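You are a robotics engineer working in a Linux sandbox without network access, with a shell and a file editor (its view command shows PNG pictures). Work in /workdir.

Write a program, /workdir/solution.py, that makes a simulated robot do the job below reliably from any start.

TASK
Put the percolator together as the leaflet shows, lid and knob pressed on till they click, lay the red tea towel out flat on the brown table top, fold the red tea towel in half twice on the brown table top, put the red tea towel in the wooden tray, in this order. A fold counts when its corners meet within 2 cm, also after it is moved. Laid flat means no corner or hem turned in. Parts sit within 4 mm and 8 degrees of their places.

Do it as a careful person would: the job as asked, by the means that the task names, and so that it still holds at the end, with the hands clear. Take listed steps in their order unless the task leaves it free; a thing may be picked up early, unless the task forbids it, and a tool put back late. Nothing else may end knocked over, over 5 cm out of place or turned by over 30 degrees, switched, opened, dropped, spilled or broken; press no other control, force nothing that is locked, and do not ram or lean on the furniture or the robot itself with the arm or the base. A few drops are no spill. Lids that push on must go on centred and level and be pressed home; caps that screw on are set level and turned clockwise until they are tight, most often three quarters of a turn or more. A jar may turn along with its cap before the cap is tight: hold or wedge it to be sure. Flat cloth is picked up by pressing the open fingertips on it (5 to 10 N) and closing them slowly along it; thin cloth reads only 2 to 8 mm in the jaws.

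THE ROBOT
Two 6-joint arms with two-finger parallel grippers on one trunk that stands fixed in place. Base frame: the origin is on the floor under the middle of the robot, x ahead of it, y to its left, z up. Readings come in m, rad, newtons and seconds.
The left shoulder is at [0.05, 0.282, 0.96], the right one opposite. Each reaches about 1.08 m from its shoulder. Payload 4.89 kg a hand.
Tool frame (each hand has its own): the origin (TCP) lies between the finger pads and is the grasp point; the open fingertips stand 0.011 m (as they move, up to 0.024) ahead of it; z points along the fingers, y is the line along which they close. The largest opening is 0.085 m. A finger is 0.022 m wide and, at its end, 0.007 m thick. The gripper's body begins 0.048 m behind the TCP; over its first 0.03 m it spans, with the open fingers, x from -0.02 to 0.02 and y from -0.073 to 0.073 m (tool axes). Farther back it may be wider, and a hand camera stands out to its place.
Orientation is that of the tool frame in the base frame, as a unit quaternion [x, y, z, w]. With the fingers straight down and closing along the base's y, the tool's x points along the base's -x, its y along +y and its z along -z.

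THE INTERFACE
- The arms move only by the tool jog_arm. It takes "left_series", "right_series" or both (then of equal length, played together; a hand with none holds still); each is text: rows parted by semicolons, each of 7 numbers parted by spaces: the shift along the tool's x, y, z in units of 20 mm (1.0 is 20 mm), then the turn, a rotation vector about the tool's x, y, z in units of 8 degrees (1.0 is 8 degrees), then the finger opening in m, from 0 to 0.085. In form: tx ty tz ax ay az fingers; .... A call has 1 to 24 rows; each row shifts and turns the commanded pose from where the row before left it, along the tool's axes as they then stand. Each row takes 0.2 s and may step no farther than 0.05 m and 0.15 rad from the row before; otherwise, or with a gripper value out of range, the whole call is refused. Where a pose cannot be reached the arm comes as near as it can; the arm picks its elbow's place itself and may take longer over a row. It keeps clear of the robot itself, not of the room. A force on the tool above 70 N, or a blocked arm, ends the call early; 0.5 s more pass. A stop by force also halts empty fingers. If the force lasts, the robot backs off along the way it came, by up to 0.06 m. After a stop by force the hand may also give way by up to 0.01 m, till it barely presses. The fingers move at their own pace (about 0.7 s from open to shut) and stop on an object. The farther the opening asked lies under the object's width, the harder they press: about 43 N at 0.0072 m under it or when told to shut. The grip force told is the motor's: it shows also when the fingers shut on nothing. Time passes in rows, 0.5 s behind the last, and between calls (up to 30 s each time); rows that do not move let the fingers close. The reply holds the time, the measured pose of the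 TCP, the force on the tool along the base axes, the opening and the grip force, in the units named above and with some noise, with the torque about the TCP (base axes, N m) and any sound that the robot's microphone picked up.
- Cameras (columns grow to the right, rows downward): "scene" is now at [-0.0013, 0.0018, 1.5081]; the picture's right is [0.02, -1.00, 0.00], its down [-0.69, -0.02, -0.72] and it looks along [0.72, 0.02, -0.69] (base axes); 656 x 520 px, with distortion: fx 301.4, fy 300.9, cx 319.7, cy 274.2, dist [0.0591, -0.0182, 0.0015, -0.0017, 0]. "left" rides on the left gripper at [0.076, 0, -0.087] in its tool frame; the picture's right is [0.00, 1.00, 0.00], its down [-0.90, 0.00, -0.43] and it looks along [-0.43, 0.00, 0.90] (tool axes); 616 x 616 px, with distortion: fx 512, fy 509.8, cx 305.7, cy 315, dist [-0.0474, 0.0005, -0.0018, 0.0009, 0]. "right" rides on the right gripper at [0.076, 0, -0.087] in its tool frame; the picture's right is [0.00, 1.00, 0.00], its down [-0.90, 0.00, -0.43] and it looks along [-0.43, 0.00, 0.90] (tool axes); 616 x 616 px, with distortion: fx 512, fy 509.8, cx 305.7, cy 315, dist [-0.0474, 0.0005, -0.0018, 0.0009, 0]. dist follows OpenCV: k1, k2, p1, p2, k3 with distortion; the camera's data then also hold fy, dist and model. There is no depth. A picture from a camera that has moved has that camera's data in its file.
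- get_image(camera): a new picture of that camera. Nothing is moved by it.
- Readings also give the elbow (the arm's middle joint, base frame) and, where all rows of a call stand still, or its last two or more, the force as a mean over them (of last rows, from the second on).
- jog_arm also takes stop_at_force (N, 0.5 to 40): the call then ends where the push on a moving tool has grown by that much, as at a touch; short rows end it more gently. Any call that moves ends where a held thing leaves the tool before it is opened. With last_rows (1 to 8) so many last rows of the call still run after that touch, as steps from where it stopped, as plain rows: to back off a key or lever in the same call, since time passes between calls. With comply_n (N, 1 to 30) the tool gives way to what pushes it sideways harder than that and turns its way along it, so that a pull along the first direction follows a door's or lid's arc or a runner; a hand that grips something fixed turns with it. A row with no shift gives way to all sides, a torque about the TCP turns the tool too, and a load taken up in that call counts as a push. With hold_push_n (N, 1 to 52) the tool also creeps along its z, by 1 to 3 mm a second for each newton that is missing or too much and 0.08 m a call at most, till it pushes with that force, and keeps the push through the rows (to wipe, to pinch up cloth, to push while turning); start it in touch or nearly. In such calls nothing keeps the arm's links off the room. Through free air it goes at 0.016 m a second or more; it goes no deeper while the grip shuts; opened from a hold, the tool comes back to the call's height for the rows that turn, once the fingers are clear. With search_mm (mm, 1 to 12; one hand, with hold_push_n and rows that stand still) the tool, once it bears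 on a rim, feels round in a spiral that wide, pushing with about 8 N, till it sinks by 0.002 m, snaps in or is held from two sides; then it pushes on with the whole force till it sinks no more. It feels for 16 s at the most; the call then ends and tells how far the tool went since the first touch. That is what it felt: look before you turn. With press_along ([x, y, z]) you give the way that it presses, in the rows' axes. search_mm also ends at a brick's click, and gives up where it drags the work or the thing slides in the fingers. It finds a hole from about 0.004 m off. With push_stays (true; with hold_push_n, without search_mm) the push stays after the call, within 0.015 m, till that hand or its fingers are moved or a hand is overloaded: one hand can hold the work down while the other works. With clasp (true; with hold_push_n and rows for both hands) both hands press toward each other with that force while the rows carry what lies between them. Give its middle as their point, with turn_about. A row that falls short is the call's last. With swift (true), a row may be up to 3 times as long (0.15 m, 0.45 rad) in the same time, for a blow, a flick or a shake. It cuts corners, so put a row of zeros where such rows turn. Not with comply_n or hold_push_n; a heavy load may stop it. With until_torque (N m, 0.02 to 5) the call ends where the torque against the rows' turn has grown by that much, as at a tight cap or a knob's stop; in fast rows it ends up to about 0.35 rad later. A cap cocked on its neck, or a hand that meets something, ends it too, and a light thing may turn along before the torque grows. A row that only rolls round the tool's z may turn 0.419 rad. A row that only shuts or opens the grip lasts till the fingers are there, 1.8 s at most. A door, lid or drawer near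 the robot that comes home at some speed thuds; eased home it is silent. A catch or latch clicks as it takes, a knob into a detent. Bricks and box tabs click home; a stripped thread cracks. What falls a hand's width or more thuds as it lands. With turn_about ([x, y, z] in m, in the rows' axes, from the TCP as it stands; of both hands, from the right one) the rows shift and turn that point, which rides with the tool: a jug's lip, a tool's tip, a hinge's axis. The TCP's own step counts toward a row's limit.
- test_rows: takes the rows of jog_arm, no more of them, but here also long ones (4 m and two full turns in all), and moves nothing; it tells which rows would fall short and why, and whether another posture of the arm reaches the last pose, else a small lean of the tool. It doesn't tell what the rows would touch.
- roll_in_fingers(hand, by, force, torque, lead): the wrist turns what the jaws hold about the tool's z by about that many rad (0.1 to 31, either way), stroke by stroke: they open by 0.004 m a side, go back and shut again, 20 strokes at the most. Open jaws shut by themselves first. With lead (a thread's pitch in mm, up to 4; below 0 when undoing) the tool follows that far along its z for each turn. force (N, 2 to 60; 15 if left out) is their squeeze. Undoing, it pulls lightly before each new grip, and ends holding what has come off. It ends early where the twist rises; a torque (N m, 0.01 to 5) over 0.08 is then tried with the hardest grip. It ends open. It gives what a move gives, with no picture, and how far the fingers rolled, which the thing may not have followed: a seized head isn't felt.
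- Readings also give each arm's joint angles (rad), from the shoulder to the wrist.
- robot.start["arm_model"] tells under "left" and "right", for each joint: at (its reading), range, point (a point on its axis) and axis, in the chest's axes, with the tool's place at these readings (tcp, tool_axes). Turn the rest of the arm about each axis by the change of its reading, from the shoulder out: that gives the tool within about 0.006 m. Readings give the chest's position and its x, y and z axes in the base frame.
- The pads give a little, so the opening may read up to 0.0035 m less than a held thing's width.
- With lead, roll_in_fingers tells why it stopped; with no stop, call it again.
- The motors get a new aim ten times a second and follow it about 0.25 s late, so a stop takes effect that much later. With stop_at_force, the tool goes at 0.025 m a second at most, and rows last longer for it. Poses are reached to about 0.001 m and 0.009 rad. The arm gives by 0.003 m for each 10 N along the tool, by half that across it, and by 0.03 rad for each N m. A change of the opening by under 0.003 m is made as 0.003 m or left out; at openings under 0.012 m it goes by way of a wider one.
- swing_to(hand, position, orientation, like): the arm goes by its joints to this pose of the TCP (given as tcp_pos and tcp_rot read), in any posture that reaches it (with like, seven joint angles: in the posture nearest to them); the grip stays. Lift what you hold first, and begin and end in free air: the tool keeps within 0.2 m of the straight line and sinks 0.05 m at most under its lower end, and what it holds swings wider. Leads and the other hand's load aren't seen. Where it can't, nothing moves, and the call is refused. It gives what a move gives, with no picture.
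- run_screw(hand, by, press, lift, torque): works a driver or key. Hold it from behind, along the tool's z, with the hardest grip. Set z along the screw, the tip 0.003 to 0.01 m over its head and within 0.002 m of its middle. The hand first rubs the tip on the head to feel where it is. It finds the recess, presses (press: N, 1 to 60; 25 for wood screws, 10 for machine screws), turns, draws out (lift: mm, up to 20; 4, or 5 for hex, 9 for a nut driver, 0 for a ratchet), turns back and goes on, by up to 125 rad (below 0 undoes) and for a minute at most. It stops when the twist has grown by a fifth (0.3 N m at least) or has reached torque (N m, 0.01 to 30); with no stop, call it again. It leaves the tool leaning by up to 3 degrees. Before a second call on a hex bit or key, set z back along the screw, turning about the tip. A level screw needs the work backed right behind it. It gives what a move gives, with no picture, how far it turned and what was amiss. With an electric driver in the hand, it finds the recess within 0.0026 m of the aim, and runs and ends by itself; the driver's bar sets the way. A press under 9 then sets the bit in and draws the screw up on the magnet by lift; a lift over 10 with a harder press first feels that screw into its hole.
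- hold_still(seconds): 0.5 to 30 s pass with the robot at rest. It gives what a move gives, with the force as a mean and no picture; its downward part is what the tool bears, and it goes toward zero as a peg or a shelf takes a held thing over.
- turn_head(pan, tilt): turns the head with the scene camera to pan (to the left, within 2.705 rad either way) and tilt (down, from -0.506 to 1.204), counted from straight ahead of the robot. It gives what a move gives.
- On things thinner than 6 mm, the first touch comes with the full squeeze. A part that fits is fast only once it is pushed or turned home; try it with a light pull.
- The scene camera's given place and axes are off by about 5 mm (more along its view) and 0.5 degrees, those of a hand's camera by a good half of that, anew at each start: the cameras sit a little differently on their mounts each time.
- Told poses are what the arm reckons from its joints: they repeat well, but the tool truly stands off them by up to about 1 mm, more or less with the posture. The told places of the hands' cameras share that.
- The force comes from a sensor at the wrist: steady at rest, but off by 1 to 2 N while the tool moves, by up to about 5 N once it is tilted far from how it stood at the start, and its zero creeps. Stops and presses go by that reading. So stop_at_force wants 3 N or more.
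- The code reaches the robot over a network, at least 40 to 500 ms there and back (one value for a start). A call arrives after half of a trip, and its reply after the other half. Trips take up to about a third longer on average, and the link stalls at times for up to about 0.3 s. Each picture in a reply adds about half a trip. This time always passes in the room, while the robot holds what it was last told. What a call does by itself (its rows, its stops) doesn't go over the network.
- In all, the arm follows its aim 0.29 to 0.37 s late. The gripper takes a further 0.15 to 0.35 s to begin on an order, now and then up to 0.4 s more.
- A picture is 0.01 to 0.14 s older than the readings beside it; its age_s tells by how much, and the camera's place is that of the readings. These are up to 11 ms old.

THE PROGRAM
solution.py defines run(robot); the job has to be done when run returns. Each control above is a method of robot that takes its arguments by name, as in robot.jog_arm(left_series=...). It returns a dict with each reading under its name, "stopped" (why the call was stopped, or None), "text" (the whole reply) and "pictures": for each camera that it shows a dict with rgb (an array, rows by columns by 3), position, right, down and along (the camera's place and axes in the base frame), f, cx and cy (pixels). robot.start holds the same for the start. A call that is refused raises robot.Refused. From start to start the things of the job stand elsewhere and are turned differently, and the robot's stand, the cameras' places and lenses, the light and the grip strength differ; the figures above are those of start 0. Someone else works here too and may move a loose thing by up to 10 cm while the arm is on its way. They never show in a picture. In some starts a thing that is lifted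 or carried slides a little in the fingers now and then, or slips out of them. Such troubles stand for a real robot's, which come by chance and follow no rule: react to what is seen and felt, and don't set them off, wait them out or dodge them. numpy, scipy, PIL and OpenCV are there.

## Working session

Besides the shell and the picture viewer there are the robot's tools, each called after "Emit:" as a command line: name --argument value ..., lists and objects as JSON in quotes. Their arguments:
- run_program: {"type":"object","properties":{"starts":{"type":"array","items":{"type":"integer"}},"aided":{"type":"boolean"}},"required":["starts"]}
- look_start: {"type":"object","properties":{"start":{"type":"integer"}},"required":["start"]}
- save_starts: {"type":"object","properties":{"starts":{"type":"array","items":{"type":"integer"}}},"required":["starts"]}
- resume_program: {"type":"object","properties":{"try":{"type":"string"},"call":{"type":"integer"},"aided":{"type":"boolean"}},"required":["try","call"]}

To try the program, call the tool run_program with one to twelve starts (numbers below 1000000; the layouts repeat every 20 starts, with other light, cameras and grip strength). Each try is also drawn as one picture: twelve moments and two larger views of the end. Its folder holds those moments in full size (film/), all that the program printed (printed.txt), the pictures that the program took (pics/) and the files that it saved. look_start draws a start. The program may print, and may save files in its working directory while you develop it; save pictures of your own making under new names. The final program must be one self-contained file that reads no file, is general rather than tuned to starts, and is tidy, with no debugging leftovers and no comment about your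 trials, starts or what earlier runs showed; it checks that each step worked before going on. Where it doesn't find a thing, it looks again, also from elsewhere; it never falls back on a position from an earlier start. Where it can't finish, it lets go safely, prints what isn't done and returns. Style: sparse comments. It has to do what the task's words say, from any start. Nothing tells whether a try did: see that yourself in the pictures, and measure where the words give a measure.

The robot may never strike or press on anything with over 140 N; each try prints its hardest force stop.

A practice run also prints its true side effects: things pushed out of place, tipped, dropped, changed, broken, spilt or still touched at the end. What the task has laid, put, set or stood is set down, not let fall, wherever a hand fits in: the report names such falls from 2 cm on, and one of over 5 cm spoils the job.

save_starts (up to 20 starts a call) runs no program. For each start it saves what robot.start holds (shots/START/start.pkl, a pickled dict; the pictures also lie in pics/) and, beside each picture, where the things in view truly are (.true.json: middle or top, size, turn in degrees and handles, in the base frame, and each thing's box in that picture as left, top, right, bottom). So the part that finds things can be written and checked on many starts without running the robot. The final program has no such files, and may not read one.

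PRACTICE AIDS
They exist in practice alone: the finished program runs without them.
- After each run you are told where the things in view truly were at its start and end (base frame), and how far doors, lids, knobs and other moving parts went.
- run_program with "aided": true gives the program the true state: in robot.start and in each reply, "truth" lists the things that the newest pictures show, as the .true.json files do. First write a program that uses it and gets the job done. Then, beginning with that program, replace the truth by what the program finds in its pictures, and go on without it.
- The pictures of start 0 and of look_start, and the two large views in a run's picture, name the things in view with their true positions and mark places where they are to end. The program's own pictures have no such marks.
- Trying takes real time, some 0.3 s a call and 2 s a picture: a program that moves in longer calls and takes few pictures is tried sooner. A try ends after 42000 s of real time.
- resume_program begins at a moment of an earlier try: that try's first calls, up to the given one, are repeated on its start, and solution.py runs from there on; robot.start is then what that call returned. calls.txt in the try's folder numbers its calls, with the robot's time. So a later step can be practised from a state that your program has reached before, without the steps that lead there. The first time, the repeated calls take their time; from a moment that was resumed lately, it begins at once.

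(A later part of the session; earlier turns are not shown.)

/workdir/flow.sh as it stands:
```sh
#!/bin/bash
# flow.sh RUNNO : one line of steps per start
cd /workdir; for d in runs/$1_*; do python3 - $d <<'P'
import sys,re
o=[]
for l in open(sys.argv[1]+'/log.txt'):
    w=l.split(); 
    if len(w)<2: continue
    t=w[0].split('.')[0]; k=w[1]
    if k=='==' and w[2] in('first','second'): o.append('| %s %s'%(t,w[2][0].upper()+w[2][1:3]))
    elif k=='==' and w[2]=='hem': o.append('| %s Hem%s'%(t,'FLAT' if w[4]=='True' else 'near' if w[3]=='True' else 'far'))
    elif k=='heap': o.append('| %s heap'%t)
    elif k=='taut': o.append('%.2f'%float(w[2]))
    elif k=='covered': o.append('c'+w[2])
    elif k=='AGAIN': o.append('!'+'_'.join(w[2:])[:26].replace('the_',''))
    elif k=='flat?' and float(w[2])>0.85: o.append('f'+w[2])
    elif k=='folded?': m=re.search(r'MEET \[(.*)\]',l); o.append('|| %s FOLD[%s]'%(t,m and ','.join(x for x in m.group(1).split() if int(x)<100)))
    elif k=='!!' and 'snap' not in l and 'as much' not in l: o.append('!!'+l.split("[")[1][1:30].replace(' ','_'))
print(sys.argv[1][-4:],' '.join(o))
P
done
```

```bash
cd /workdir && cat dev/dbg.py dev/r2.py sv.py res.py sl.sh lib.py big.py tp.py t17.py; ./flow.sh 037
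```

```text
np.set_printoptions(precision=4, suppress=True, linewidth=200)
_log = open('log.txt', 'w')
_state = {}
def log(*a): print('%5.1f' % _state.get('time', 0), *a, file=_log, flush=True)
_N={'pot':'percolator pot','pump stem':'pump stem','basket':'grounds basket','spreader disc':'spreader disc','lid':'percolator lid','knob':'lid knob'}
def TRUTH(s):
    t=_state.get('truth',{}).get(_N.get(getattr(s,'name',None),s))
    return t and {k:t[k] for k in(('own_corners','lies_open','top_z') if 'own_corners' in t else ('centre','tilt','foot_top_z')) if k in t}
CAP=9e9
class Cap(Exception): pass
class Spy:
    def __init__(s, robot): s._r=robot; s.start=robot.start; s.Refused=robot.Refused; s.n=0
    def __getattr__(s, k):
        f=getattr(s._r,k)
        def g(**kw):
            if _state.get('time',0)>CAP: raise Cap()
            r=f(**kw); s.n+=1
            if 'time' in r: _state['time']=r['time']
            for t in r.get('truth') or []: _state.setdefault('truth',{})[t['name']]=t
            if k=='get_image': log('  pic',s.n,kw['camera'])
            else:
                ex=[l[:160] for l in r['text'].split('\n') if l and not l.startswith(('left_','right_','time','chest','head','left joints','right joints'))]
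                if ex: log('  !!',s.n,ex)
            return r
        return g
def SHOT(what, hands):
    for h in hands: h.look()
    log(what, [(h.pos, round(h.width * 1000, 1), h.force.round(0)) for h in hands], TRUTH("red tea towel"), MEET())
def SCENE(what, hands):
    hands=list(hands); hands[0].rig.scene()
    log(what, [(h.pos, round(h.width * 1000, 1)) for h in hands], TRUTH("red tea towel"), MEET())
def MEET():
    t=TRUTH("red tea towel")
    if not t: return ''
    k=np.array(t['own_corners']); d=norm(k[:,None]-k)[np.triu_indices(4,1)]
    return 'MEET %s'%np.sort(d*1000).round().astype(int) if d.min()<0.04 else ''
def SPANS(sight):
    near, far = midline(sight.mask); line = unit(far - near); side = left_of(line); mid = (near + far) / 2
    w = [2 * span_at(sight.mask, p, line, a)[1] for p, a in ((near, 0.025), (mid, 0), (far, -0.025))]
    d = [2 * span_at(sight.mask, mid, side, a)[1] for a in (w[1] / 2 - 0.028, 0, 0.028 - w[1] / 2)]
    return 'W', np.round(np.array(w) * 1000), 'D', np.round(np.array(d) * 1000)
_run=run
def run(robot):
    try: _run(Spy(robot))
    except Cap: print('CAP')
# sv.py RUN [t0 t1] [all]: plan views of every survey and the scene pictures, with true corners (numbers) and found tips
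exec(open('lib.py').read())
import re
def events(run):
    run='runs/'+run
    fs=[f for f in sorted(glob.glob(run+'/pics/*.png'),key=lambda f:int(os.path.basename(f).split('_')[0])) if not os.path.basename(f).startswith('000')]
    out=[];recent=[]
    for l in open(run+'/log.txt'):
        if l[5:].startswith('   pic '): recent.append(fs.pop(0)); continue
        m=re.match(r'\s*([\d.]+) (\S+)',l)
        if not m: continue
        k=re.search(r"'own_corners': (\[\[.*?\]\])",l)
        out.append(dict(t=float(m.group(1)),what=m.group(2),pics=recent,K=k and np.array(eval(k.group(1))),line=l)); recent=[]
    return out
_seats={}
def view_of(run,f,width=OPEN):
    c=f.split('_')[-1][:-4]
    if c=='scene': return View(load(f))
    if (run,c) not in _seats:
        g='runs/%s/pics/000_%s.png'%(run,c)
        if not os.path.exists(g) or camera_seat(load(g)) is None: g=sorted(glob.glob('runs/*_start%s/pics/000_%s.png'%(run.split('start')[-1],c)))[0]
        _seats[run,c]=camera_seat(load(g)) or (MOUNT_AT,MOUNT)
    return hand_view(load(f),_seats[run,c],width)
def plan_pic(views,K=None,sight=None):
    im=np.zeros(PLAN_SIZE+(3,),np.uint8)
    for v in views:
        rgb,sh=plan_of(v); im[sh]=rgb[sh]
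    im=np.ascontiguousarray(im[::-1,::-1,::-1])
    px=lambda p:(int(PLAN_SIZE[1]-1-(p[1]-PLAN_AT[1])*1000),int(PLAN_SIZE[0]-1-(p[0]-PLAN_AT[0])*1000))
    if sight:
        cv2.drawContours(im,[contour(np.ascontiguousarray(sight.mask[::-1,::-1]))],0,(255,255,0),1)
        for t in sight.tips:
            if t.score>-0.7: cv2.circle(im,px(t.at),7,(0,255,0) if t.score>-0.1 else (0,160,255),2); cv2.putText(im,'%.1f'%t.score,tuple(np.add(px(t.at),(-15,25))),0,0.6,(0,255,0),2)
    if K is not None:
        for i,k in enumerate(K): cv2.circle(im,px(k),3,(255,0,0),-1); cv2.putText(im,str(i),tuple(np.add(px(k),(6,-6))),0,0.8,(255,80,0),2)
    return im[120:,480:1100]
if __name__=='__main__':
    run=sys.argv[1]; t0,t1=(float(sys.argv[2]),float(sys.argv[3])) if len(sys.argv)>3 else (0,1e9); ims=[];labels=[]
    for e in events(run):
        if not t0<=e['t']<=t1 or not e['pics']: continue
        if e['what']=='sight':
            fs=e['pics'][-2:]; fs=fs if len({f.split('_')[-1] for f in fs})==len(fs) else fs[-1:]
            vs=[view_of(run,f) for f in fs if 'scene' not in f]; ims.append(plan_pic(vs,e['K'],see_towel(vs))); labels.append('%.0f sight'%e['t'])
        elif e['what'] in('hung','covered'):
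            ims.append(cv2.resize(cv2.imread(e['pics'][-1])[40:340,130:518],(620,480))); labels.append('%.0f %s'%(e['t'],e['what']))
        elif len(sys.argv)>4:
            for f in e['pics']: ims.append(cv2.resize(cv2.imread(f),(620,620))[70:550]); labels.append('%.0f %s %s'%(e['t'],e['what'],f.split('_')[-1][0]))
    cols=5 if len(ims)>12 else 4 if len(ims)>6 else 3
    mont(ims,cols,'v/a.png',1600/cols/620,labels=labels)
# res.py RUN devfile : builds solution.py for resume_program (embeds arm model, camera seats, pot and tray)
import sys,re
exec(open('lib.py').read())
run='runs/'+sys.argv[1]; n=int(run.split('start')[-1])%20
st=pickle.load(open('shots/%d/start.pkl'%n,'rb'))
seats={c:[a.tolist() for a in camera_seat(load(run+'/pics/000_%s.png'%c))] for c in('left','right')}
L=open(run+'/log.txt').read()
pot,spout=re.search(r'STATE (\[.*\]) (\S+)',L).groups()
T=truth(n)['wooden tray inside']
def plain(o):
    if isinstance(o,dict): return {k:plain(v) for k,v in o.items()}
    return o.tolist() if hasattr(o,'tolist') else o
pre='''
_MODEL=%r
_SEATS=%r
def resumed(robot):
    global camera_seat
    spy=Spy(robot); start=dict(robot.hold_still(seconds=0.5)); start['arm_model']=_MODEL; start['pictures']={'left':'left','right':'right'}
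    spy.start=start; camera_seat=lambda c:[np.array(a) for a in _SEATS[c]]
    rig=Rig(spy)
    for h in (rig.left,rig.right): h.asked=min(OPEN,h.width) if h.width>0.009 else 0
    pot=Assembly(rig); pot.places[POT.name]=np.array(%s); pot.spout=%s; pot.done=list(PARTS)
    towel=Towel(rig,pot.pot_posts()); towel.tray=Oblong(np.array(%r),toward(%r),*TRAY); towel.centre=np.array([0.77,0.0])
    return rig,pot,towel
'''%(plain(st['arm_model']),seats,pot,spout,T['top'][:2],T['yaw']+90)
src=''.join(open(f).read() for f in sorted(glob.glob('src/[a-y]_*.py')))
open('solution.py','w').write(src+open('dev/dbg.py').read()+pre+open(sys.argv[2]).read())
#!/bin/bash
# sl.sh RUN [cols]: short log
grep -v "  pic " /workdir/runs/$1/log.txt | sed -e "s/'lies_open.*MEET/MEET/" -e "s/np.float64//g" -e "s/{'own_corners'://" -e "s/array//g" | cut -c1-${2:-280}
import glob,pickle,time,sys,os,json
for f in sorted(glob.glob('/workdir/src/[a-y]_*.py')): exec(compile(open(f).read(),f,'exec'))
def log(*a): pass
from vis import load; from mont import mont; from truthlib import truth
np.set_printoptions(precision=4, suppress=True, linewidth=170)
def dots(im,uv,s,col=(0,0,255),r=1):
    for p in uv.reshape(-1,2): cv2.circle(im,tuple(((p+.5)*s-.5).round().astype(int)),r,col,-1)
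# big.py RUN n n n ... : pictures at a larger size
import sys,glob
from mont import mont
import cv2
fs=[glob.glob('runs/%s/pics/%03d_*.png'%(sys.argv[1],int(n)))[0] for n in sys.argv[2:]]
cols=2 if len(fs) in(2,4) else 3
mont([cv2.resize(cv2.imread(f),(616,616)) for f in fs],cols,'v/a.png',min(1.25,1500/cols/616),labels=[f.split('/')[-1][:-4] for f in fs])
# tp.py run [first pic call no] [scale]: montage of the towel-stage pictures
import sys,glob
from mont import mont
import cv2
run='runs/'+sys.argv[1]; lo=int(sys.argv[2]); hi=int(sys.argv[3]); sc=float(sys.argv[4]) if len(sys.argv)>4 else 0.33
fs=[f for f in sorted(glob.glob(run+'/pics/*.png')) if lo<=int(f.split('/')[-1][:3])<=hi]
mont([cv2.resize(cv2.imread(f),(616,616)) for f in fs],int(1450/(616*sc)),'v/a.png',sc,labels=[f.split('/')[-1][:-4] for f in fs])
# montage of chosen surveys: RUN:time ...
exec(open('sv.py').read().split("if __name__")[0])
ims=[];labels=[]
for a in sys.argv[1:]:
    run,t=a.split(':'); t=float(t)
    e=min((e for e in events(run) if e['what']=='sight' and e['pics']),key=lambda e:abs(e['t']-t))
    fs=e['pics'][-2:]; fs=fs if len({f.split('_')[-1] for f in fs})==len(fs) else fs[-1:]
    vs=[view_of(run,f) for f in fs if 'scene' not in f]; ims.append(plan_pic(vs,e['K'],see_towel(vs))); labels.append('%s %.0f'%(run[-3:],e['t']))
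cols=5 if len(ims)>12 else 4 if len(ims)>6 else 3
mont(ims,cols,'v/a.png',1600/cols/620,labels=labels)
t112 | 152 Fir | 190 Sec 0.42 c0.0 | 261 heap | 281 Fir | 321 Sec 0.38 c0.41 | 371 Sec 0.36 c0.87 | 419 HemFLAT 0.38 f0.999 || 512 FOLD[6,7] !!stopped_in_row_3_(right_hand) || 625 FOLD[3,3,4,4,5,8] || 691 FOLD[6,8,10,10,11,13] | 715 heap | 738 Fir | 776 Sec
t113 | 174 Fir | 215 Sec 0.45 c0.53 | 272 Sec 0.37 c1.0 f0.855 | 323 HemFLAT 0.38 f0.983 || 424 FOLD[4,4] !!stopped_in_row_3_(right_hand) || 548 FOLD[3,5,6,8,9,10] || 616 FOLD[2,8,8,10,12,14]
t114 | 165 heap | 186 Fir | 223 Sec 0.37 c0.4 | 270 Sec 0.38 c0.31 | 316 Sec 0.40 c0.0 | 365 Sec 0.41 c0.01 | 414 Sec 0.36 c0.0 | 459 Sec 0.36 c0.04 | 508 Sec 0.37 c0.0 | 554 Sec !!right_hand_out_of_reach,_appr 0.34 c0.0 | 599 Sec 0.36 c0.0 | 646 Sec 0.37 c0.0 | 693 Sec 0.42 c0.27 | 743 Sec 0.34 c0.88 | 790 HemFLAT
t115 | 157 heap | 178 Fir | 214 Sec 0.42 c0.08 | 262 Sec 0.32 c0.17 | 306 Sec 0.37 c0.06 | 351 Sec 0.39 c0.35 | 399 Sec 0.39 c0.7 | 446 Sec 0.41 c0.23 | 493 Sec 0.38 c0.87 | 538 Hemnear 0.38 c0.91 | 584 Hemnear 0.38 c0.92 | 630 Hemfar 0.39 c0.73 | 678 Sec 0.43 c0.41 | 726 Sec 0.38 c0.91 | 771 Hemnear 0.37
t116 | 199 Fir | 241 Sec 0.35 c0.26 | 295 Sec 0.40 c0.04 | 347 Sec 0.45 c0.48 | 402 Sec 0.38 c0.96 f0.88 | 453 HemFLAT 0.38 f1.012 || 571 FOLD[2,5] || 691 FOLD[4,6,9,10,11,14] || 759 FOLD[7,12,13,13,13,16]
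t117 | 165 Fir | 205 Sec 0.42 c0.49 | 260 Sec 0.33 c1.0 | 310 Hemnear 0.33 c0.99 | 361 Hemnear 0.32 c0.96 | 413 Hemnear 0.33 c0.96 | 465 HemFLAT 0.37 f0.978 | 521 Hemfar 0.38 c1.0 f0.879 | 576 HemFLAT 0.37 f0.966 | 633 Hemfar 0.38 c1.0 f0.889 | 688 HemFLAT 0.38 f0.999 || 791 FOLD[2,4]
t118 | 165 Fir | 203 Sec 0.40 c0.31 | 253 Sec 0.38 c0.23 | 303 Sec 0.43 c0.0 | 354 Sec 0.44 c0.12 | 405 Sec 0.32 c0.24 | 452 Sec 0.29 c0.41 | 509 Fir | 547 Sec 0.34 c0.01 | 608 Fir | 645 Sec 0.45 c0.16 | 697 Sec 0.33 c0.78 | 741 Sec 0.45 c0.31 | 794 Sec
t119 !!heard:_thud',_'stopped_in_row | 185 Fir | 226 Sec 0.33 c0.64 | 276 Sec 0.37 c0.29 | 329 Sec 0.33 c0.89 | 381 HemFLAT 0.35 f0.887 | 439 HemFLAT 0.35 | 496 Hemfar 0.35 c1.0 f0.901 | 552 HemFLAT 0.36 f0.98 | 611 Hemfar 0.38 c1.0 f0.948 | 667 Hemfar 0.38 c1.0 f0.935 | 724 HemFLAT 0.38 f0.859 | 783 Hemfar
t120 !!stopped_in_row_5_(right_hand) | 219 heap | 255 heap | 278 Fir | 320 Sec 0.38 c0.76 | 378 Sec 0.45 c0.18 | 436 Sec 0.38 c0.95 f0.875 | 490 HemFLAT 0.38 f1.003 || 599 FOLD[8,9] !!stopped_in_row_3_(right_hand) || 727 FOLD[3,5,6,8,12,12]
t121 | 152 heap | 172 Fir | 210 Sec 0.38 c0.97 | 256 HemFLAT 0.34 f0.912 | 304 Hemfar 0.38 c1.0 f0.941 | 353 HemFLAT 0.38 f0.996 || 447 FOLD[3,3] !!stopped_in_row_3_(right_hand) || 535 FOLD[3,6,8,8,11,14] || 602 FOLD[2,6,8,9,12,12]
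t122 !!heard:_thud',_'stopped_in_row
t123 | 160 Fir !!left_hand_out_of_reach,_appro | 200 Sec 0.45 c0.51 | 254 Sec 0.33 c1.0 | 301 Hemnear 0.35 c0.92 | 351 HemFLAT 0.39 f0.994 | 406 HemFLAT 0.40 f0.998 | 462 HemFLAT 0.38 f0.996 | 516 HemFLAT 0.38 f0.997 | 570 HemFLAT 0.38 f1.001 | 625 HemFLAT 0.38 f0.992 | 680 HemFLAT 0.39 f0.992 | 737 HemFLAT 0.38 f0.995 | 792 HemFLAT
```

```bash
cd /workdir && for s in 123 117 119 121 116 113; do echo == $s; grep "flat?" runs/037_start$s/log.txt | sed -e "s/np.float64//g" -e "s/{'own_corners'://" | cut -c1-330; done; echo; grep -h "folded?\|stowed?" runs/037_start1{12,13,16,17,20,21}/log.txt | sed -e "s/{'own_corners'.*}//" -e "s/array//g"
```

```text
== 123
301.6 flat? 0.761 [0.3772 0.3653 0.2479 0.2439 0.4258 0.464 ] [(90, -0.5), (89, (0.7)), (90, -0.5), (87, (0.27))]  [[0.691, -0.199, 0.744], [0.898, -0.168, 0.751], [0.925, 0.193, 0.762], [0.687, 0.177, 0.76]], 'lies_open': 0.77, 'top_z': 0.781}
351.5 flat? 0.766 [0.3819 0.384  0.2221 0.2445 0.4581 0.4382] [(89, (0.42)), (97, (0.39)), (90, (0.53)), (90, (0.68))]  [[0.889, -0.184, 0.745], [0.688, -0.159, 0.741], [0.721, 0.222, 0.744], [0.887, 0.193, 0.757]], 'lies_open': 0.76, 'top_z': 0.757}
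406.9 flat? 0.994 [0.4167 0.4052 0.264  0.2766 0.5037 0.4795] [(93, (0.66)), (93, (0.5)), (90, -0.5), (83, (0.42))]  [[0.918, -0.22, 0.741], [0.643, -0.219, 0.741], [0.642, 0.197, 0.741], [0.897, 0.173, 0.741]], 'lies_open': 0.99, 'top_z': 0.752}
462.2 flat? 0.998 [0.4169 0.4032 0.2662 0.2776 0.5034 0.4802] [(94, (0.66)), (90, (0.58)), (90, -0.5), (87, (0.53))]  [[0.919, -0.206, 0.741], [0.643, -0.205, 0.741], [0.644, 0.213, 0.741], [0.899, 0.188, 0.741]], 'lies_open': 1.0, 'top_z': 0.751}
516.1 flat? 0.996 [0.4182 0.4046 0.2659 0.275  0.5043 0.4799] [(89, (0.74)), (93, (0.5)), (90, -0.5), (85, (0.54))]  [[0.918, -0.21, 0.741], [0.643, -0.209, 0.741], [0.643, 0.209, 0.741], [0.898, 0.183, 0.741]], 'lies_open': 1.0, 'top_z': 0.752}
570.2 flat? 0.997 [0.4178 0.4061 0.2628 0.2764 0.5036 0.4806] [(93, (0.69)), (91, (0.55)), (90, -0.5), (86, (0.55))]  [[0.919, -0.212, 0.741], [0.643, -0.211, 0.741], [0.644, 0.207, 0.741], [0.897, 0.183, 0.741]], 'lies_open': 1.0, 'top_z': 0.751}
625.9 flat? 1.001 [0.4173 0.4065 0.2635 0.2757 0.5026 0.4817] [(92, (0.68)), (95, (0.45)), (90, -0.5), (87, (0.51))]  [[0.92, -0.211, 0.741], [0.644, -0.211, 0.741], [0.644, 0.207, 0.741], [0.898, 0.183, 0.741]], 'lies_open': 1.0, 'top_z': 0.751}
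680.7 flat? 0.992 [0.4179 0.4067 0.261  0.2748 0.503  0.4799] [(93, (0.67)), (91, (0.57)), (90, -0.5), (87, (0.52))]  [[0.918, -0.211, 0.741], [0.643, -0.208, 0.741], [0.645, 0.209, 0.741], [0.897, 0.183, 0.741]], 'lies_open': 1.0, 'top_z': 0.752}
737.4 flat? 0.992 [0.4158 0.4028 0.2648 0.2769 0.5044 0.4767] [(89, (0.74)), (95, (0.43)), (90, -0.5), (87, (0.49))]  [[0.916, -0.212, 0.741], [0.64, -0.205, 0.741], [0.645, 0.211, 0.741], [0.898, 0.182, 0.741]], 'lies_open': 1.0, 'top_z': 0.751}
792.5 flat? 0.995 [0.417  0.4079 0.2599 0.2762 0.5027 0.4806] [(93, (0.64)), (94, (0.47)), (90, -0.5), (87, (0.56))]  [[0.919, -0.212, 0.741], [0.644, -0.211, 0.741], [0.644, 0.207, 0.741], [0.897, 0.182, 0.741]], 'lies_open': 1.0, 'top_z': 0.752}
== 117
310.5 flat? 0.745 [0.3535 0.3379 0.2457 0.277  0.44   0.4259] [(90, (0.44)), (90, (0.37)), (81, (0.08)), (90, -0.5)]  [[0.899, 0.174, 0.745], [0.692, 0.197, 0.743], [0.677, -0.105, 0.741], [0.916, -0.18, 0.741]], 'lies_open': 0.76, 'top_z': 0.774}
361.7 flat? 0.761 [0.3601 0.3628 0.2434 0.2317 0.4235 0.4412] [(96, (0.43)), (87, (0.67)), (84, (0.12)), (107, (-0.19))]  [[0.684, 0.166, 0.741], [0.891, 0.173, 0.759], [0.899, -0.126, 0.75], [0.696, -0.141, 0.747]], 'lies_open': 0.76, 'top_z': 0.759}
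413.4 flat? 0.727 [0.3552 0.364  0.2452 0.2127 0.4188 0.4331] [(91, (0.62)), (89, (0.43)), (84, (0.46)), (97, (0.58))]  [[0.888, 0.182, 0.744], [0.68, 0.168, 0.742], [0.709, -0.138, 0.741], [0.876, -0.125, 0.763]], 'lies_open': 0.72, 'top_z': 0.773}
465.3 flat? 0.79 [0.374  0.3631 0.2431 0.25   0.4352 0.4513] [(93, (0.57)), (85, (0.57)), (80, (-0.01)), (97, (-0.28))]  [[0.686, 0.169, 0.741], [0.898, 0.176, 0.759], [0.9, -0.142, 0.753], [0.708, -0.176, 0.754]], 'lies_open': 0.8, 'top_z': 0.776}
521.1 flat? 0.978 [0.4049 0.4151 0.2744 0.2667 0.4976 0.4847] [(85, (0.51)), (90, -0.5), (92, (0.27)), (89, (0.64))]  [[0.643, 0.207, 0.741], [0.919, 0.197, 0.741], [0.903, -0.216, 0.741], [0.637, -0.197, 0.756]], 'lies_open': 0.99, 'top_z': 0.761}
576.5 flat? 0.879 [0.4141 0.4209 0.2479 0.2463 0.4902 0.4801] [(93, (0.51)), (101, (0.26)), (89, (-0.17)), (76, (0.11))]  [[0.697, 0.225, 0.741], [0.945, 0.197, 0.741], [0.912, -0.201, 0.741], [0.679, -0.19, 0.75]], 'lies_open': 0.87, 'top_z': 0.773}
633.6 flat? 0.966 [0.3946 0.4092 0.2704 0.2703 0.497  0.4713] [(89, (0.6)), (90, -0.5), (100, (0.18)), (96, (0.55))]  [[0.64, 0.205, 0.741], [0.914, 0.185, 0.742], [0.891, -0.225, 0.741], [0.622, -0.187, 0.741]], 'lies_open': 0.98, 'top_z': 0.756}
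688.8 flat? 0.889 [0.4174 0.426  0.2464 0.249  0.4893 0.4888] [(89, (0.66)), (88, (0.67)), (77, (-0.31)), (85, (0.52))]  [[0.677, 0.215, 0.741], [0.911, 0.211, 0.742], [0.911, -0.199, 0.741], [0.678, -0.201, 0.744]], 'lies_open': 0.87, 'top_z': 0.773}
744.6 flat? 0.999 [0.419  0.4089 0.2741 0.2787 0.4987 0.4968] [(91, (0.6)), (89, (0.68)), (100, (0.09)), (92, (0.51))]  [[0.641, 0.21, 0.741], [0.916, 0.207, 0.742], [0.918, -0.205, 0.741], [0.642, -0.209, 0.742]], 'lies_open': 1.0, 'top_z': 0.746}
== 119
381.8 flat? 0.747 [0.3812 0.3683 0.2296 0.2131 0.4369 0.4334] [(89, (0.54)), (87, (0.63)), (90, -0.5), (105, (0.19))]  [[0.715, -0.207, 0.743], [0.888, -0.181, 0.746], [0.865, 0.151, 0.769], [0.699, 0.143, 0.75]], 'lies_open': 0.74, 'top_z': 0.773}
439.4 flat? 0.887 [0.3839 0.347  0.282  0.2751 0.4663 0.4518] [(95, (0.42)), (87, (0.64)), (88, (0.63)), (98, (0.39))]  [[0.645, -0.189, 0.742], [0.919, -0.182, 0.741], [0.904, 0.114, 0.743], [0.643, 0.161, 0.744]], 'lies_open': 0.9, 'top_z': 0.762}
496.4 flat? 0.827 [0.3663 0.357  0.2689 0.2754 0.4502 0.455 ] [(90, -0.5), (91, (0.69)), (83, (0.58)), (96, (0.46))]  [[0.643, -0.19, 0.743], [0.918, -0.185, 0.741], [0.901, 0.121, 0.743], [0.642, 0.161, 0.748]], 'lies_open': 0.83, 'top_z': 0.767}
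552.7 flat? 0.901 [0.3793 0.3761 0.264  0.2732 0.4628 0.4641] [(98, (0.32)), (93, (0.62)), (94, (-0.12)), (97, (0.46))]  [[0.68, -0.197, 0.743], [0.953, -0.192, 0.741], [0.945, 0.158, 0.758], [0.686, 0.15, 0.754]], 'lies_open': 0.91, 'top_z': 0.758}
611.1 flat? 0.98 [0.4001 0.4113 0.2627 0.2761 0.4753 0.4983] [(90, -0.5), (88, (0.65)), (93, (0.18)), (91, (0.6))]  [[0.644, -0.204, 0.742], [0.92, -0.197, 0.741], [0.91, 0.214, 0.741], [0.648, 0.194, 0.756]], 'lies_open': 0.99, 'top_z': 0.762}
667.3 flat? 0.948 [0.4132 0.4168 0.2461 0.2764 0.4884 0.4918] [(106, (-0.27)), (90, (0.72)), (82, (-0.02)), (95, (0.35))]  [[0.676, -0.209, 0.742], [0.952, -0.204, 0.741], [0.926, 0.194, 0.745], [0.681, 0.203, 0.748]], 'lies_open': 0.95, 'top_z': 0.772}
724.0 flat? 0.935 [0.4149 0.4139 0.2687 0.244  0.4797 0.4944] [(102, (-0.12)), (89, (0.71)), (98, (0.19)), (80, (0.38))]  [[0.68, -0.209, 0.742], [0.907, -0.202, 0.741], [0.947, 0.206, 0.741], [0.677, 0.204, 0.748]], 'lies_open': 0.93, 'top_z': 0.774}
783.4 flat? 0.859 [0.4055 0.4126 0.2076 0.2774 0.4532 0.4943] [(90, -0.5), (86, (0.58)), (93, (0.64)), (93, (0.53))]  [[0.644, -0.203, 0.742], [0.916, -0.151, 0.741], [0.832, 0.252, 0.742], [0.632, 0.201, 0.745]], 'lies_open': 0.88, 'top_z': 0.762}
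== 121
256.1 flat? 0.778 [0.3787 0.4028 0.22   0.2472 0.4548 0.455 ] [(83, (0.3)), (97, (0.49)), (101, (0.07)), (88, (0.54))]  [[0.715, 0.157, 0.741], [0.873, 0.204, 0.741], [0.888, -0.205, 0.744], [0.681, -0.186, 0.741]], 'lies_open': 0.77, 'top_z': 0.759}
304.9 flat? 0.912 [0.384  0.4132 0.2498 0.2791 0.4689 0.4867] [(82, (0.25)), (95, (0.54)), (92, (0.38)), (89, (0.35))]  [[0.664, 0.178, 0.741], [0.885, 0.232, 0.741], [0.918, -0.178, 0.741], [0.643, -0.19, 0.741]], 'lies_open': 0.93, 'top_z': 0.764}
353.4 flat? 0.941 [0.4113 0.3994 0.2663 0.2685 0.4884 0.4828] [(96, (0.49)), (94, (0.56)), (90, -0.5), (90, -0.5)]  [[0.683, 0.206, 0.749], [0.951, 0.196, 0.741], [0.946, -0.204, 0.741], [0.677, -0.205, 0.742]], 'lies_open': 0.94, 'top_z': 0.761}
401.8 flat? 0.996 [0.4175 0.4137 0.2768 0.2767 0.5015 0.4972] [(91, (0.62)), (91, (0.67)), (95, (0.18)), (86, (0.28))]  [[0.641, 0.209, 0.744], [0.917, 0.207, 0.742], [0.916, -0.206, 0.741], [0.643, -0.209, 0.742]], 'lies_open': 1.0, 'top_z': 0.746}
== 116
453.2 flat? 0.88 [0.4174 0.4162 0.2441 0.2452 0.4845 0.4821] [(96, (0.51)), (85, (0.56)), (85, (0.33)), (89, (0.46))]  [[0.686, 0.191, 0.744], [0.892, 0.185, 0.743], [0.892, -0.224, 0.758], [0.685, -0.223, 0.741]], 'lies_open': 0.87, 'top_z': 0.761}
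510.5 flat? 1.012 [0.4203 0.4165 0.2824 0.278  0.5047 0.5024] [(91, (0.63)), (87, (0.62)), (84, (0.26)), (88, (0.56))]  [[0.641, 0.182, 0.742], [0.916, 0.174, 0.75], [0.915, -0.237, 0.743], [0.639, -0.236, 0.741]], 'lies_open': 1.0, 'top_z': 0.75}
== 113
323.4 flat? 0.855 [0.4138 0.4092 0.2398 0.2409 0.4747 0.4784] [(92, (0.69)), (91, (0.67)), (89, (0.55)), (89, (0.54))]  [[0.685, -0.198, 0.741], [0.891, -0.198, 0.748], [0.891, 0.201, 0.751], [0.695, 0.213, 0.741]], 'lies_open': 0.86, 'top_z': 0.759}
378.9 flat? 0.983 [0.4173 0.4105 0.277  0.2717 0.4959 0.4972] [(92, (0.72)), (88, (0.63)), (95, (0.54)), (91, (0.53))]  [[0.644, -0.208, 0.742], [0.917, -0.204, 0.741], [0.919, 0.207, 0.741], [0.643, 0.21, 0.742]], 'lies_open': 0.98, 'top_z': 0.748}

512.3 folded? [5.0821 6.7665] 0.966 ('W', ([279., 281., 280.]), 'D', ([213., 208., 209.]))  MEET [  6   7 271 275 276 280]
625.7 folded? [2.8732 1.8537] 0.978 ('W', ([138., 138., 141.]), 'D', ([211., 208., 208.]))  MEET [3 3 4 4 5 8]
691.8 stowed? [0.1365 0.0889]
691.8 folded? [0.7283 2.6434] 0.862 ('W', ([122., 137., 133.]), 'D', ([186., 192., 193.]))  MEET [ 6  8 10 10 11 13]
424.5 folded? [2.9999 1.5   ] 0.981 ('W', ([279., 279., 276.]), 'D', ([209., 207., 208.]))  MEET [  4   4 273 276 276 279]
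548.8 folded? [3.5 1.5] 0.973 ('W', ([139., 139., 141.]), 'D', ([209., 206., 209.]))  MEET [ 3  5  6  8  9 10]
616.2 stowed? [0.1219 0.0805]
616.2 folded? [5.0364 6.665 ] 0.911 ('W', ([137., 136., 143.]), 'D', ([208., 205., 206.]))  MEET [ 2  8  8 10 12 14]
571.0 folded? [4.  4.5] 0.981 ('W', ([280., 280., 281.]), 'D', ([210., 210., 210.]))  MEET [  2   5 275 276 277 278]
691.9 folded? [5.5367 8.1476] 0.945 ('W', ([141., 141., 142.]), 'D', ([212., 210., 210.]))  MEET [ 4  6  9 10 11 14]
759.6 stowed? [0.1112 0.074 ]
759.6 folded? [11.463   4.6605] 0.927 ('W', ([139., 139., 143.]), 'D', ([213., 209., 204.]))  MEET [ 7 12 13 13 13 16]
791.0 folded? [2.  2.5] 0.981 ('W', ([277., 278., 279.]), 'D', ([210., 208., 207.]))  MEET [  2   4 274 275 275 276]
599.0 folded? [4.  7.5] 0.972 ('W', ([280., 279., 279.]), 'D', ([216., 211., 208.]))  MEET [  8   9 274 275 276 277]
727.9 folded? [3.9739 4.8102] 0.968 ('W', ([142., 140., 141.]), 'D', ([210., 211., 208.]))  MEET [ 3  5  6  8 12 12]
447.2 folded? [2.3998 4.2444] 0.976 ('W', ([276., 278., 278.]), 'D', ([211., 209., 209.]))  MEET [  3   3 274 275 276 277]
535.6 folded? [2.8115 3.9864] 0.966 ('W', ([139., 139., 141.]), 'D', ([209., 208., 209.]))  MEET [ 3  6  8  8 11 14]
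602.3 stowed? [0.138  0.0833]
602.3 folded? [-1.0251  5.1159] 0.938 ('W', ([138., 141., 144.]), 'D', ([200., 199., 198.]))  MEET [ 2  6  8  9 12 12]
```

```bash
cd /workdir && python3 t17.py 037_start123:406 037_start123:462 037_start123:516 037_start117:521 037_start117:633 037_start119:611 && echo ok
```

```text
ok
```

View /workdir/v/a.png

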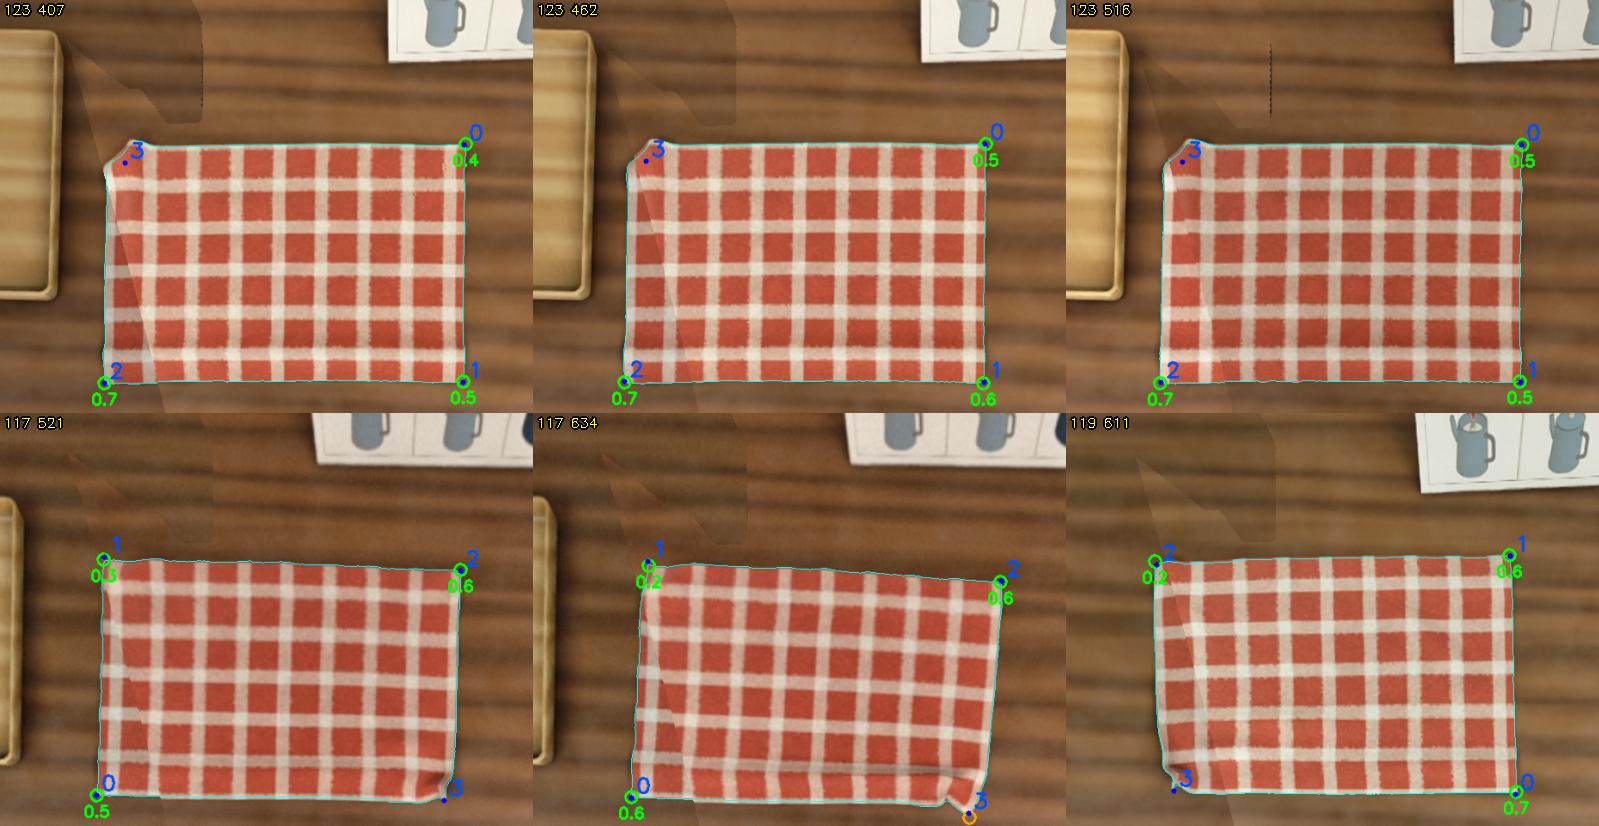

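```bash
cd /workdir && python3 sv.py 037_start123 345 470 all && ./sl.sh 037_start123 230 | awk '$1>345 && $1<470'
```

```text
351.5 sight True [0.8167 0.0156] [([0.931, -0.184], 90, (0.68)), ([0.942, 0.199], 90, (0.53)), ([0.721, 0.223], 89, (0.42)), ([0.688, -0.158], 97, (0.39))]  [[0.889, -0.184, 0.745], [0.688, -0.159, 0.741], [0.721, 0.222, 0.744], [
351.5 flat? 0.766 [0.3819 0.384  0.2221 0.2445 0.4581 0.4382] [(89, (0.42)), (97, (0.39)), (90, (0.53)), (90, (0.68))]  [[0.889, -0.184, 0.745], [0.688, -0.159, 0.741], [0.721, 0.222, 0.744], [0.887, 0.193, 0.757]], 'lies_open': 0
351.5 == hem True True [(([0.7207, 0.2228]), (0.42)), (([ 0.6875, -0.1576]), (0.39)), (([0.9416, 0.1994]), (0.53)), (([ 0.9305, -0.1844]), (0.68))]
356.6 moved? 0.11 0.07 0.34 8163 5043
356.6 moved? 0.0 0.09 0.33 8109 4887
359.5 over [(([0.7517, 0.1961, 0.769 ]), 44.4, ([ 0., -0.,  0.])), (([ 0.7246, -0.1408,  0.7691]), 44.4, ([ 1., -0.,  1.]))]  [[0.889, -0.184, 0.745], [0.688, -0.159, 0.741], [0.72, 0.22, 0.741], [0.887, 0.193, 0.757]], 'lies_open
365.4 level [(-0.2), (-0.2)] [(2.2), (1.6)]
373.4 shut [(([0.773 , 0.1927, 0.7666]), 4.8, ([-4.,  0., 10.])), (([ 0.745 , -0.1421,  0.7655]), 4.5, ([-4.,  0., 11.]))]  [[0.884, -0.183, 0.745], [0.724, -0.162, 0.741], [0.761, 0.214, 0.741], [0.881, 0.192, 0.758]], 'lies_open
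376.3 lifted [(([0.7731, 0.1931, 0.7722]), 4.8, ([-0., -1., -0.])), (([ 0.7459, -0.1426,  0.7712]), 2.4, ([-0., -0.,  0.]))]  [[0.884, -0.183, 0.745], [0.727, -0.163, 0.741], [0.762, 0.213, 0.742], [0.881, 0.192, 0.758]], 'lies_op
382.0 hung [(([0.9273, 0.1599, 1.0248]), 4.8), (([ 0.9279, -0.1603,  1.0246]), 2.4)]  [[0.944, -0.196, 0.785], [0.933, -0.183, 0.989], [0.929, 0.177, 0.991], [0.959, 0.167, 0.792]], 'lies_open': 0.15, 'top_z': 1.019} 
388.1   !! 220 ["stopped in row 4 (left hand): the force on the tool changed by as much as was asked; the commanded pose now lies on the row's line, as far along as the tool got"]
388.1 taut 0.389600320841757 [-2.5 -5.4 -1.3] [0.7 4.6 0.1]
394.2 down [(([0.708 , 0.1952, 0.7706]), 2.1, ([ 0., -4.,  6.])), (([ 0.7083, -0.1946,  0.7693]), 2.4, ([-1.,  4.,  2.]))]  [[0.917, -0.218, 0.741], [0.685, -0.215, 0.741], [0.679, 0.204, 0.741], [0.897, 0.173, 0.741]], 'lies_open
399.9 smoothed [(([0.6706, 0.199 , 0.7639]), 45.6, ([-0., -1.,  2.])), (([ 0.6676, -0.1993,  0.7649]), 44.4, ([ 2., -0.,  3.]))]  [[0.919, -0.22, 0.741], [0.642, -0.22, 0.741], [0.644, 0.198, 0.74], [0.897, 0.173, 0.741]], 'lies_o
406.9 sight True [ 0.7806 -0.0121] [([0.641, 0.197], 93, (0.66)), ([0.643, -0.219], 93, (0.5)), ([0.92, -0.223], 83, (0.42)), ([0.925, 0.162], 113, (-1.24))]  [[0.918, -0.22, 0.741], [0.643, -0.219, 0.741], [0.642, 0.197, 0.741], 
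406.9 flat? 0.994 [0.4167 0.4052 0.264  0.2766 0.5037 0.4795] [(93, (0.66)), (93, (0.5)), (90, -0.5), (83, (0.42))]  [[0.918, -0.22, 0.741], [0.643, -0.219, 0.741], [0.642, 0.197, 0.741], [0.897, 0.173, 0.741]], 'lies_open': 0.99,
406.9 == hem True True [(([0.6413, 0.1973]), (0.66)), (([ 0.643 , -0.2194]), (0.5)), (([0.9049, 0.1824]), -0.5), (([ 0.9195, -0.2226]), (0.42))]
411.7 moved? 0.02 0.07 0.3 7516 5308
411.7 moved? 0.0 0.09 0.32 7762 5567
414.6 over [(([0.6778, 0.1776, 0.7696]), 44.1, ([ 0., -0.,  0.])), (([ 0.678 , -0.1997,  0.7695]), 44.4, ([ 0., -0.,  0.]))]  [[0.918, -0.22, 0.741], [0.643, -0.219, 0.741], [0.642, 0.197, 0.741], [0.897, 0.173, 0.741]], 'lies_ope
420.5 level [(0.2), (-0.4)] [(1.5), (1.6)]
428.7 shut [(([0.6977, 0.1781, 0.7656]), 3.3, ([-4., -0., 11.])), (([ 0.7004, -0.1996,  0.7655]), 4.5, ([-3.,  0.,  9.]))]  [[0.908, -0.223, 0.741], [0.682, -0.219, 0.741], [0.682, 0.199, 0.74], [0.889, 0.174, 0.741]], 'lies_open'
431.0 lifted [(([0.6974, 0.1783, 0.7716]), 2.7, ([-0.,  0., -1.])), (([ 0.7   , -0.1997,  0.7724]), 2.7, ([-0., -0., -0.]))]  [[0.908, -0.223, 0.741], [0.683, -0.22, 0.741], [0.681, 0.199, 0.741], [0.889, 0.173, 0.741]], 'lies_ope
436.9 hung [(([0.9267, 0.1595, 1.0256]), 2.7), (([ 0.9289, -0.1618,  1.0236]), 2.7)]  [[0.972, -0.206, 0.785], [0.941, -0.182, 0.984], [0.938, 0.18, 0.986], [0.95, 0.174, 0.796]], 'lies_open': 0.2, 'top_z': 1.019} 
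443.6   !! 251 ["stopped in row 7 (right hand): the force on the tool changed by as much as was asked; the commanded pose now lies on the row's line, as far along as the tool go"]
443.6 taut 0.39671462035069993 [-2.6 -2.1 -1.9] [ 0.6  0.9 -0.6]
449.8 down [(([0.7083, 0.199 , 0.7687]), 2.7, ([ 0., -0.,  1.])), (([ 0.7089, -0.1978,  0.7694]), 2.7, ([-1., -0.,  2.]))]  [[0.919, -0.206, 0.741], [0.683, -0.204, 0.741], [0.685, 0.213, 0.741], [0.899, 0.188, 0.741]], 'lies_open
455.3 smoothed [(([0.6673, 0.2002, 0.7636]), 45.6, ([-0., -2.,  2.])), (([ 0.6674, -0.2014,  0.7637]), 45.6, ([2., 2., 3.]))]  [[0.92, -0.207, 0.741], [0.643, -0.209, 0.741], [0.644, 0.215, 0.741], [0.899, 0.188, 0.741]], 'lies_op
462.2 sight True [0.7812 0.0023] [([0.642, 0.213], 94, (0.66)), ([0.641, -0.204], 90, (0.58)), ([0.919, -0.208], 87, (0.53)), ([0.926, 0.178], 115, (-1.33))]  [[0.919, -0.206, 0.741], [0.643, -0.205, 0.741], [0.644, 0.213, 0.741],
462.2 flat? 0.998 [0.4169 0.4032 0.2662 0.2776 0.5034 0.4802] [(94, (0.66)), (90, (0.58)), (90, -0.5), (87, (0.53))]  [[0.919, -0.206, 0.741], [0.643, -0.205, 0.741], [0.644, 0.213, 0.741], [0.899, 0.188, 0.741]], 'lies_open': 1.0
462.2 == hem True True [(([0.6421, 0.2127]), (0.66)), (([ 0.6415, -0.2042]), (0.58)), (([0.9077, 0.1955]), -0.5), (([ 0.9191, -0.2076]), (0.53))]
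467.2 moved? 0.04 0.06 0.29 7751 5175
467.2 moved? 0.0 0.09 0.31 7412 5936
```

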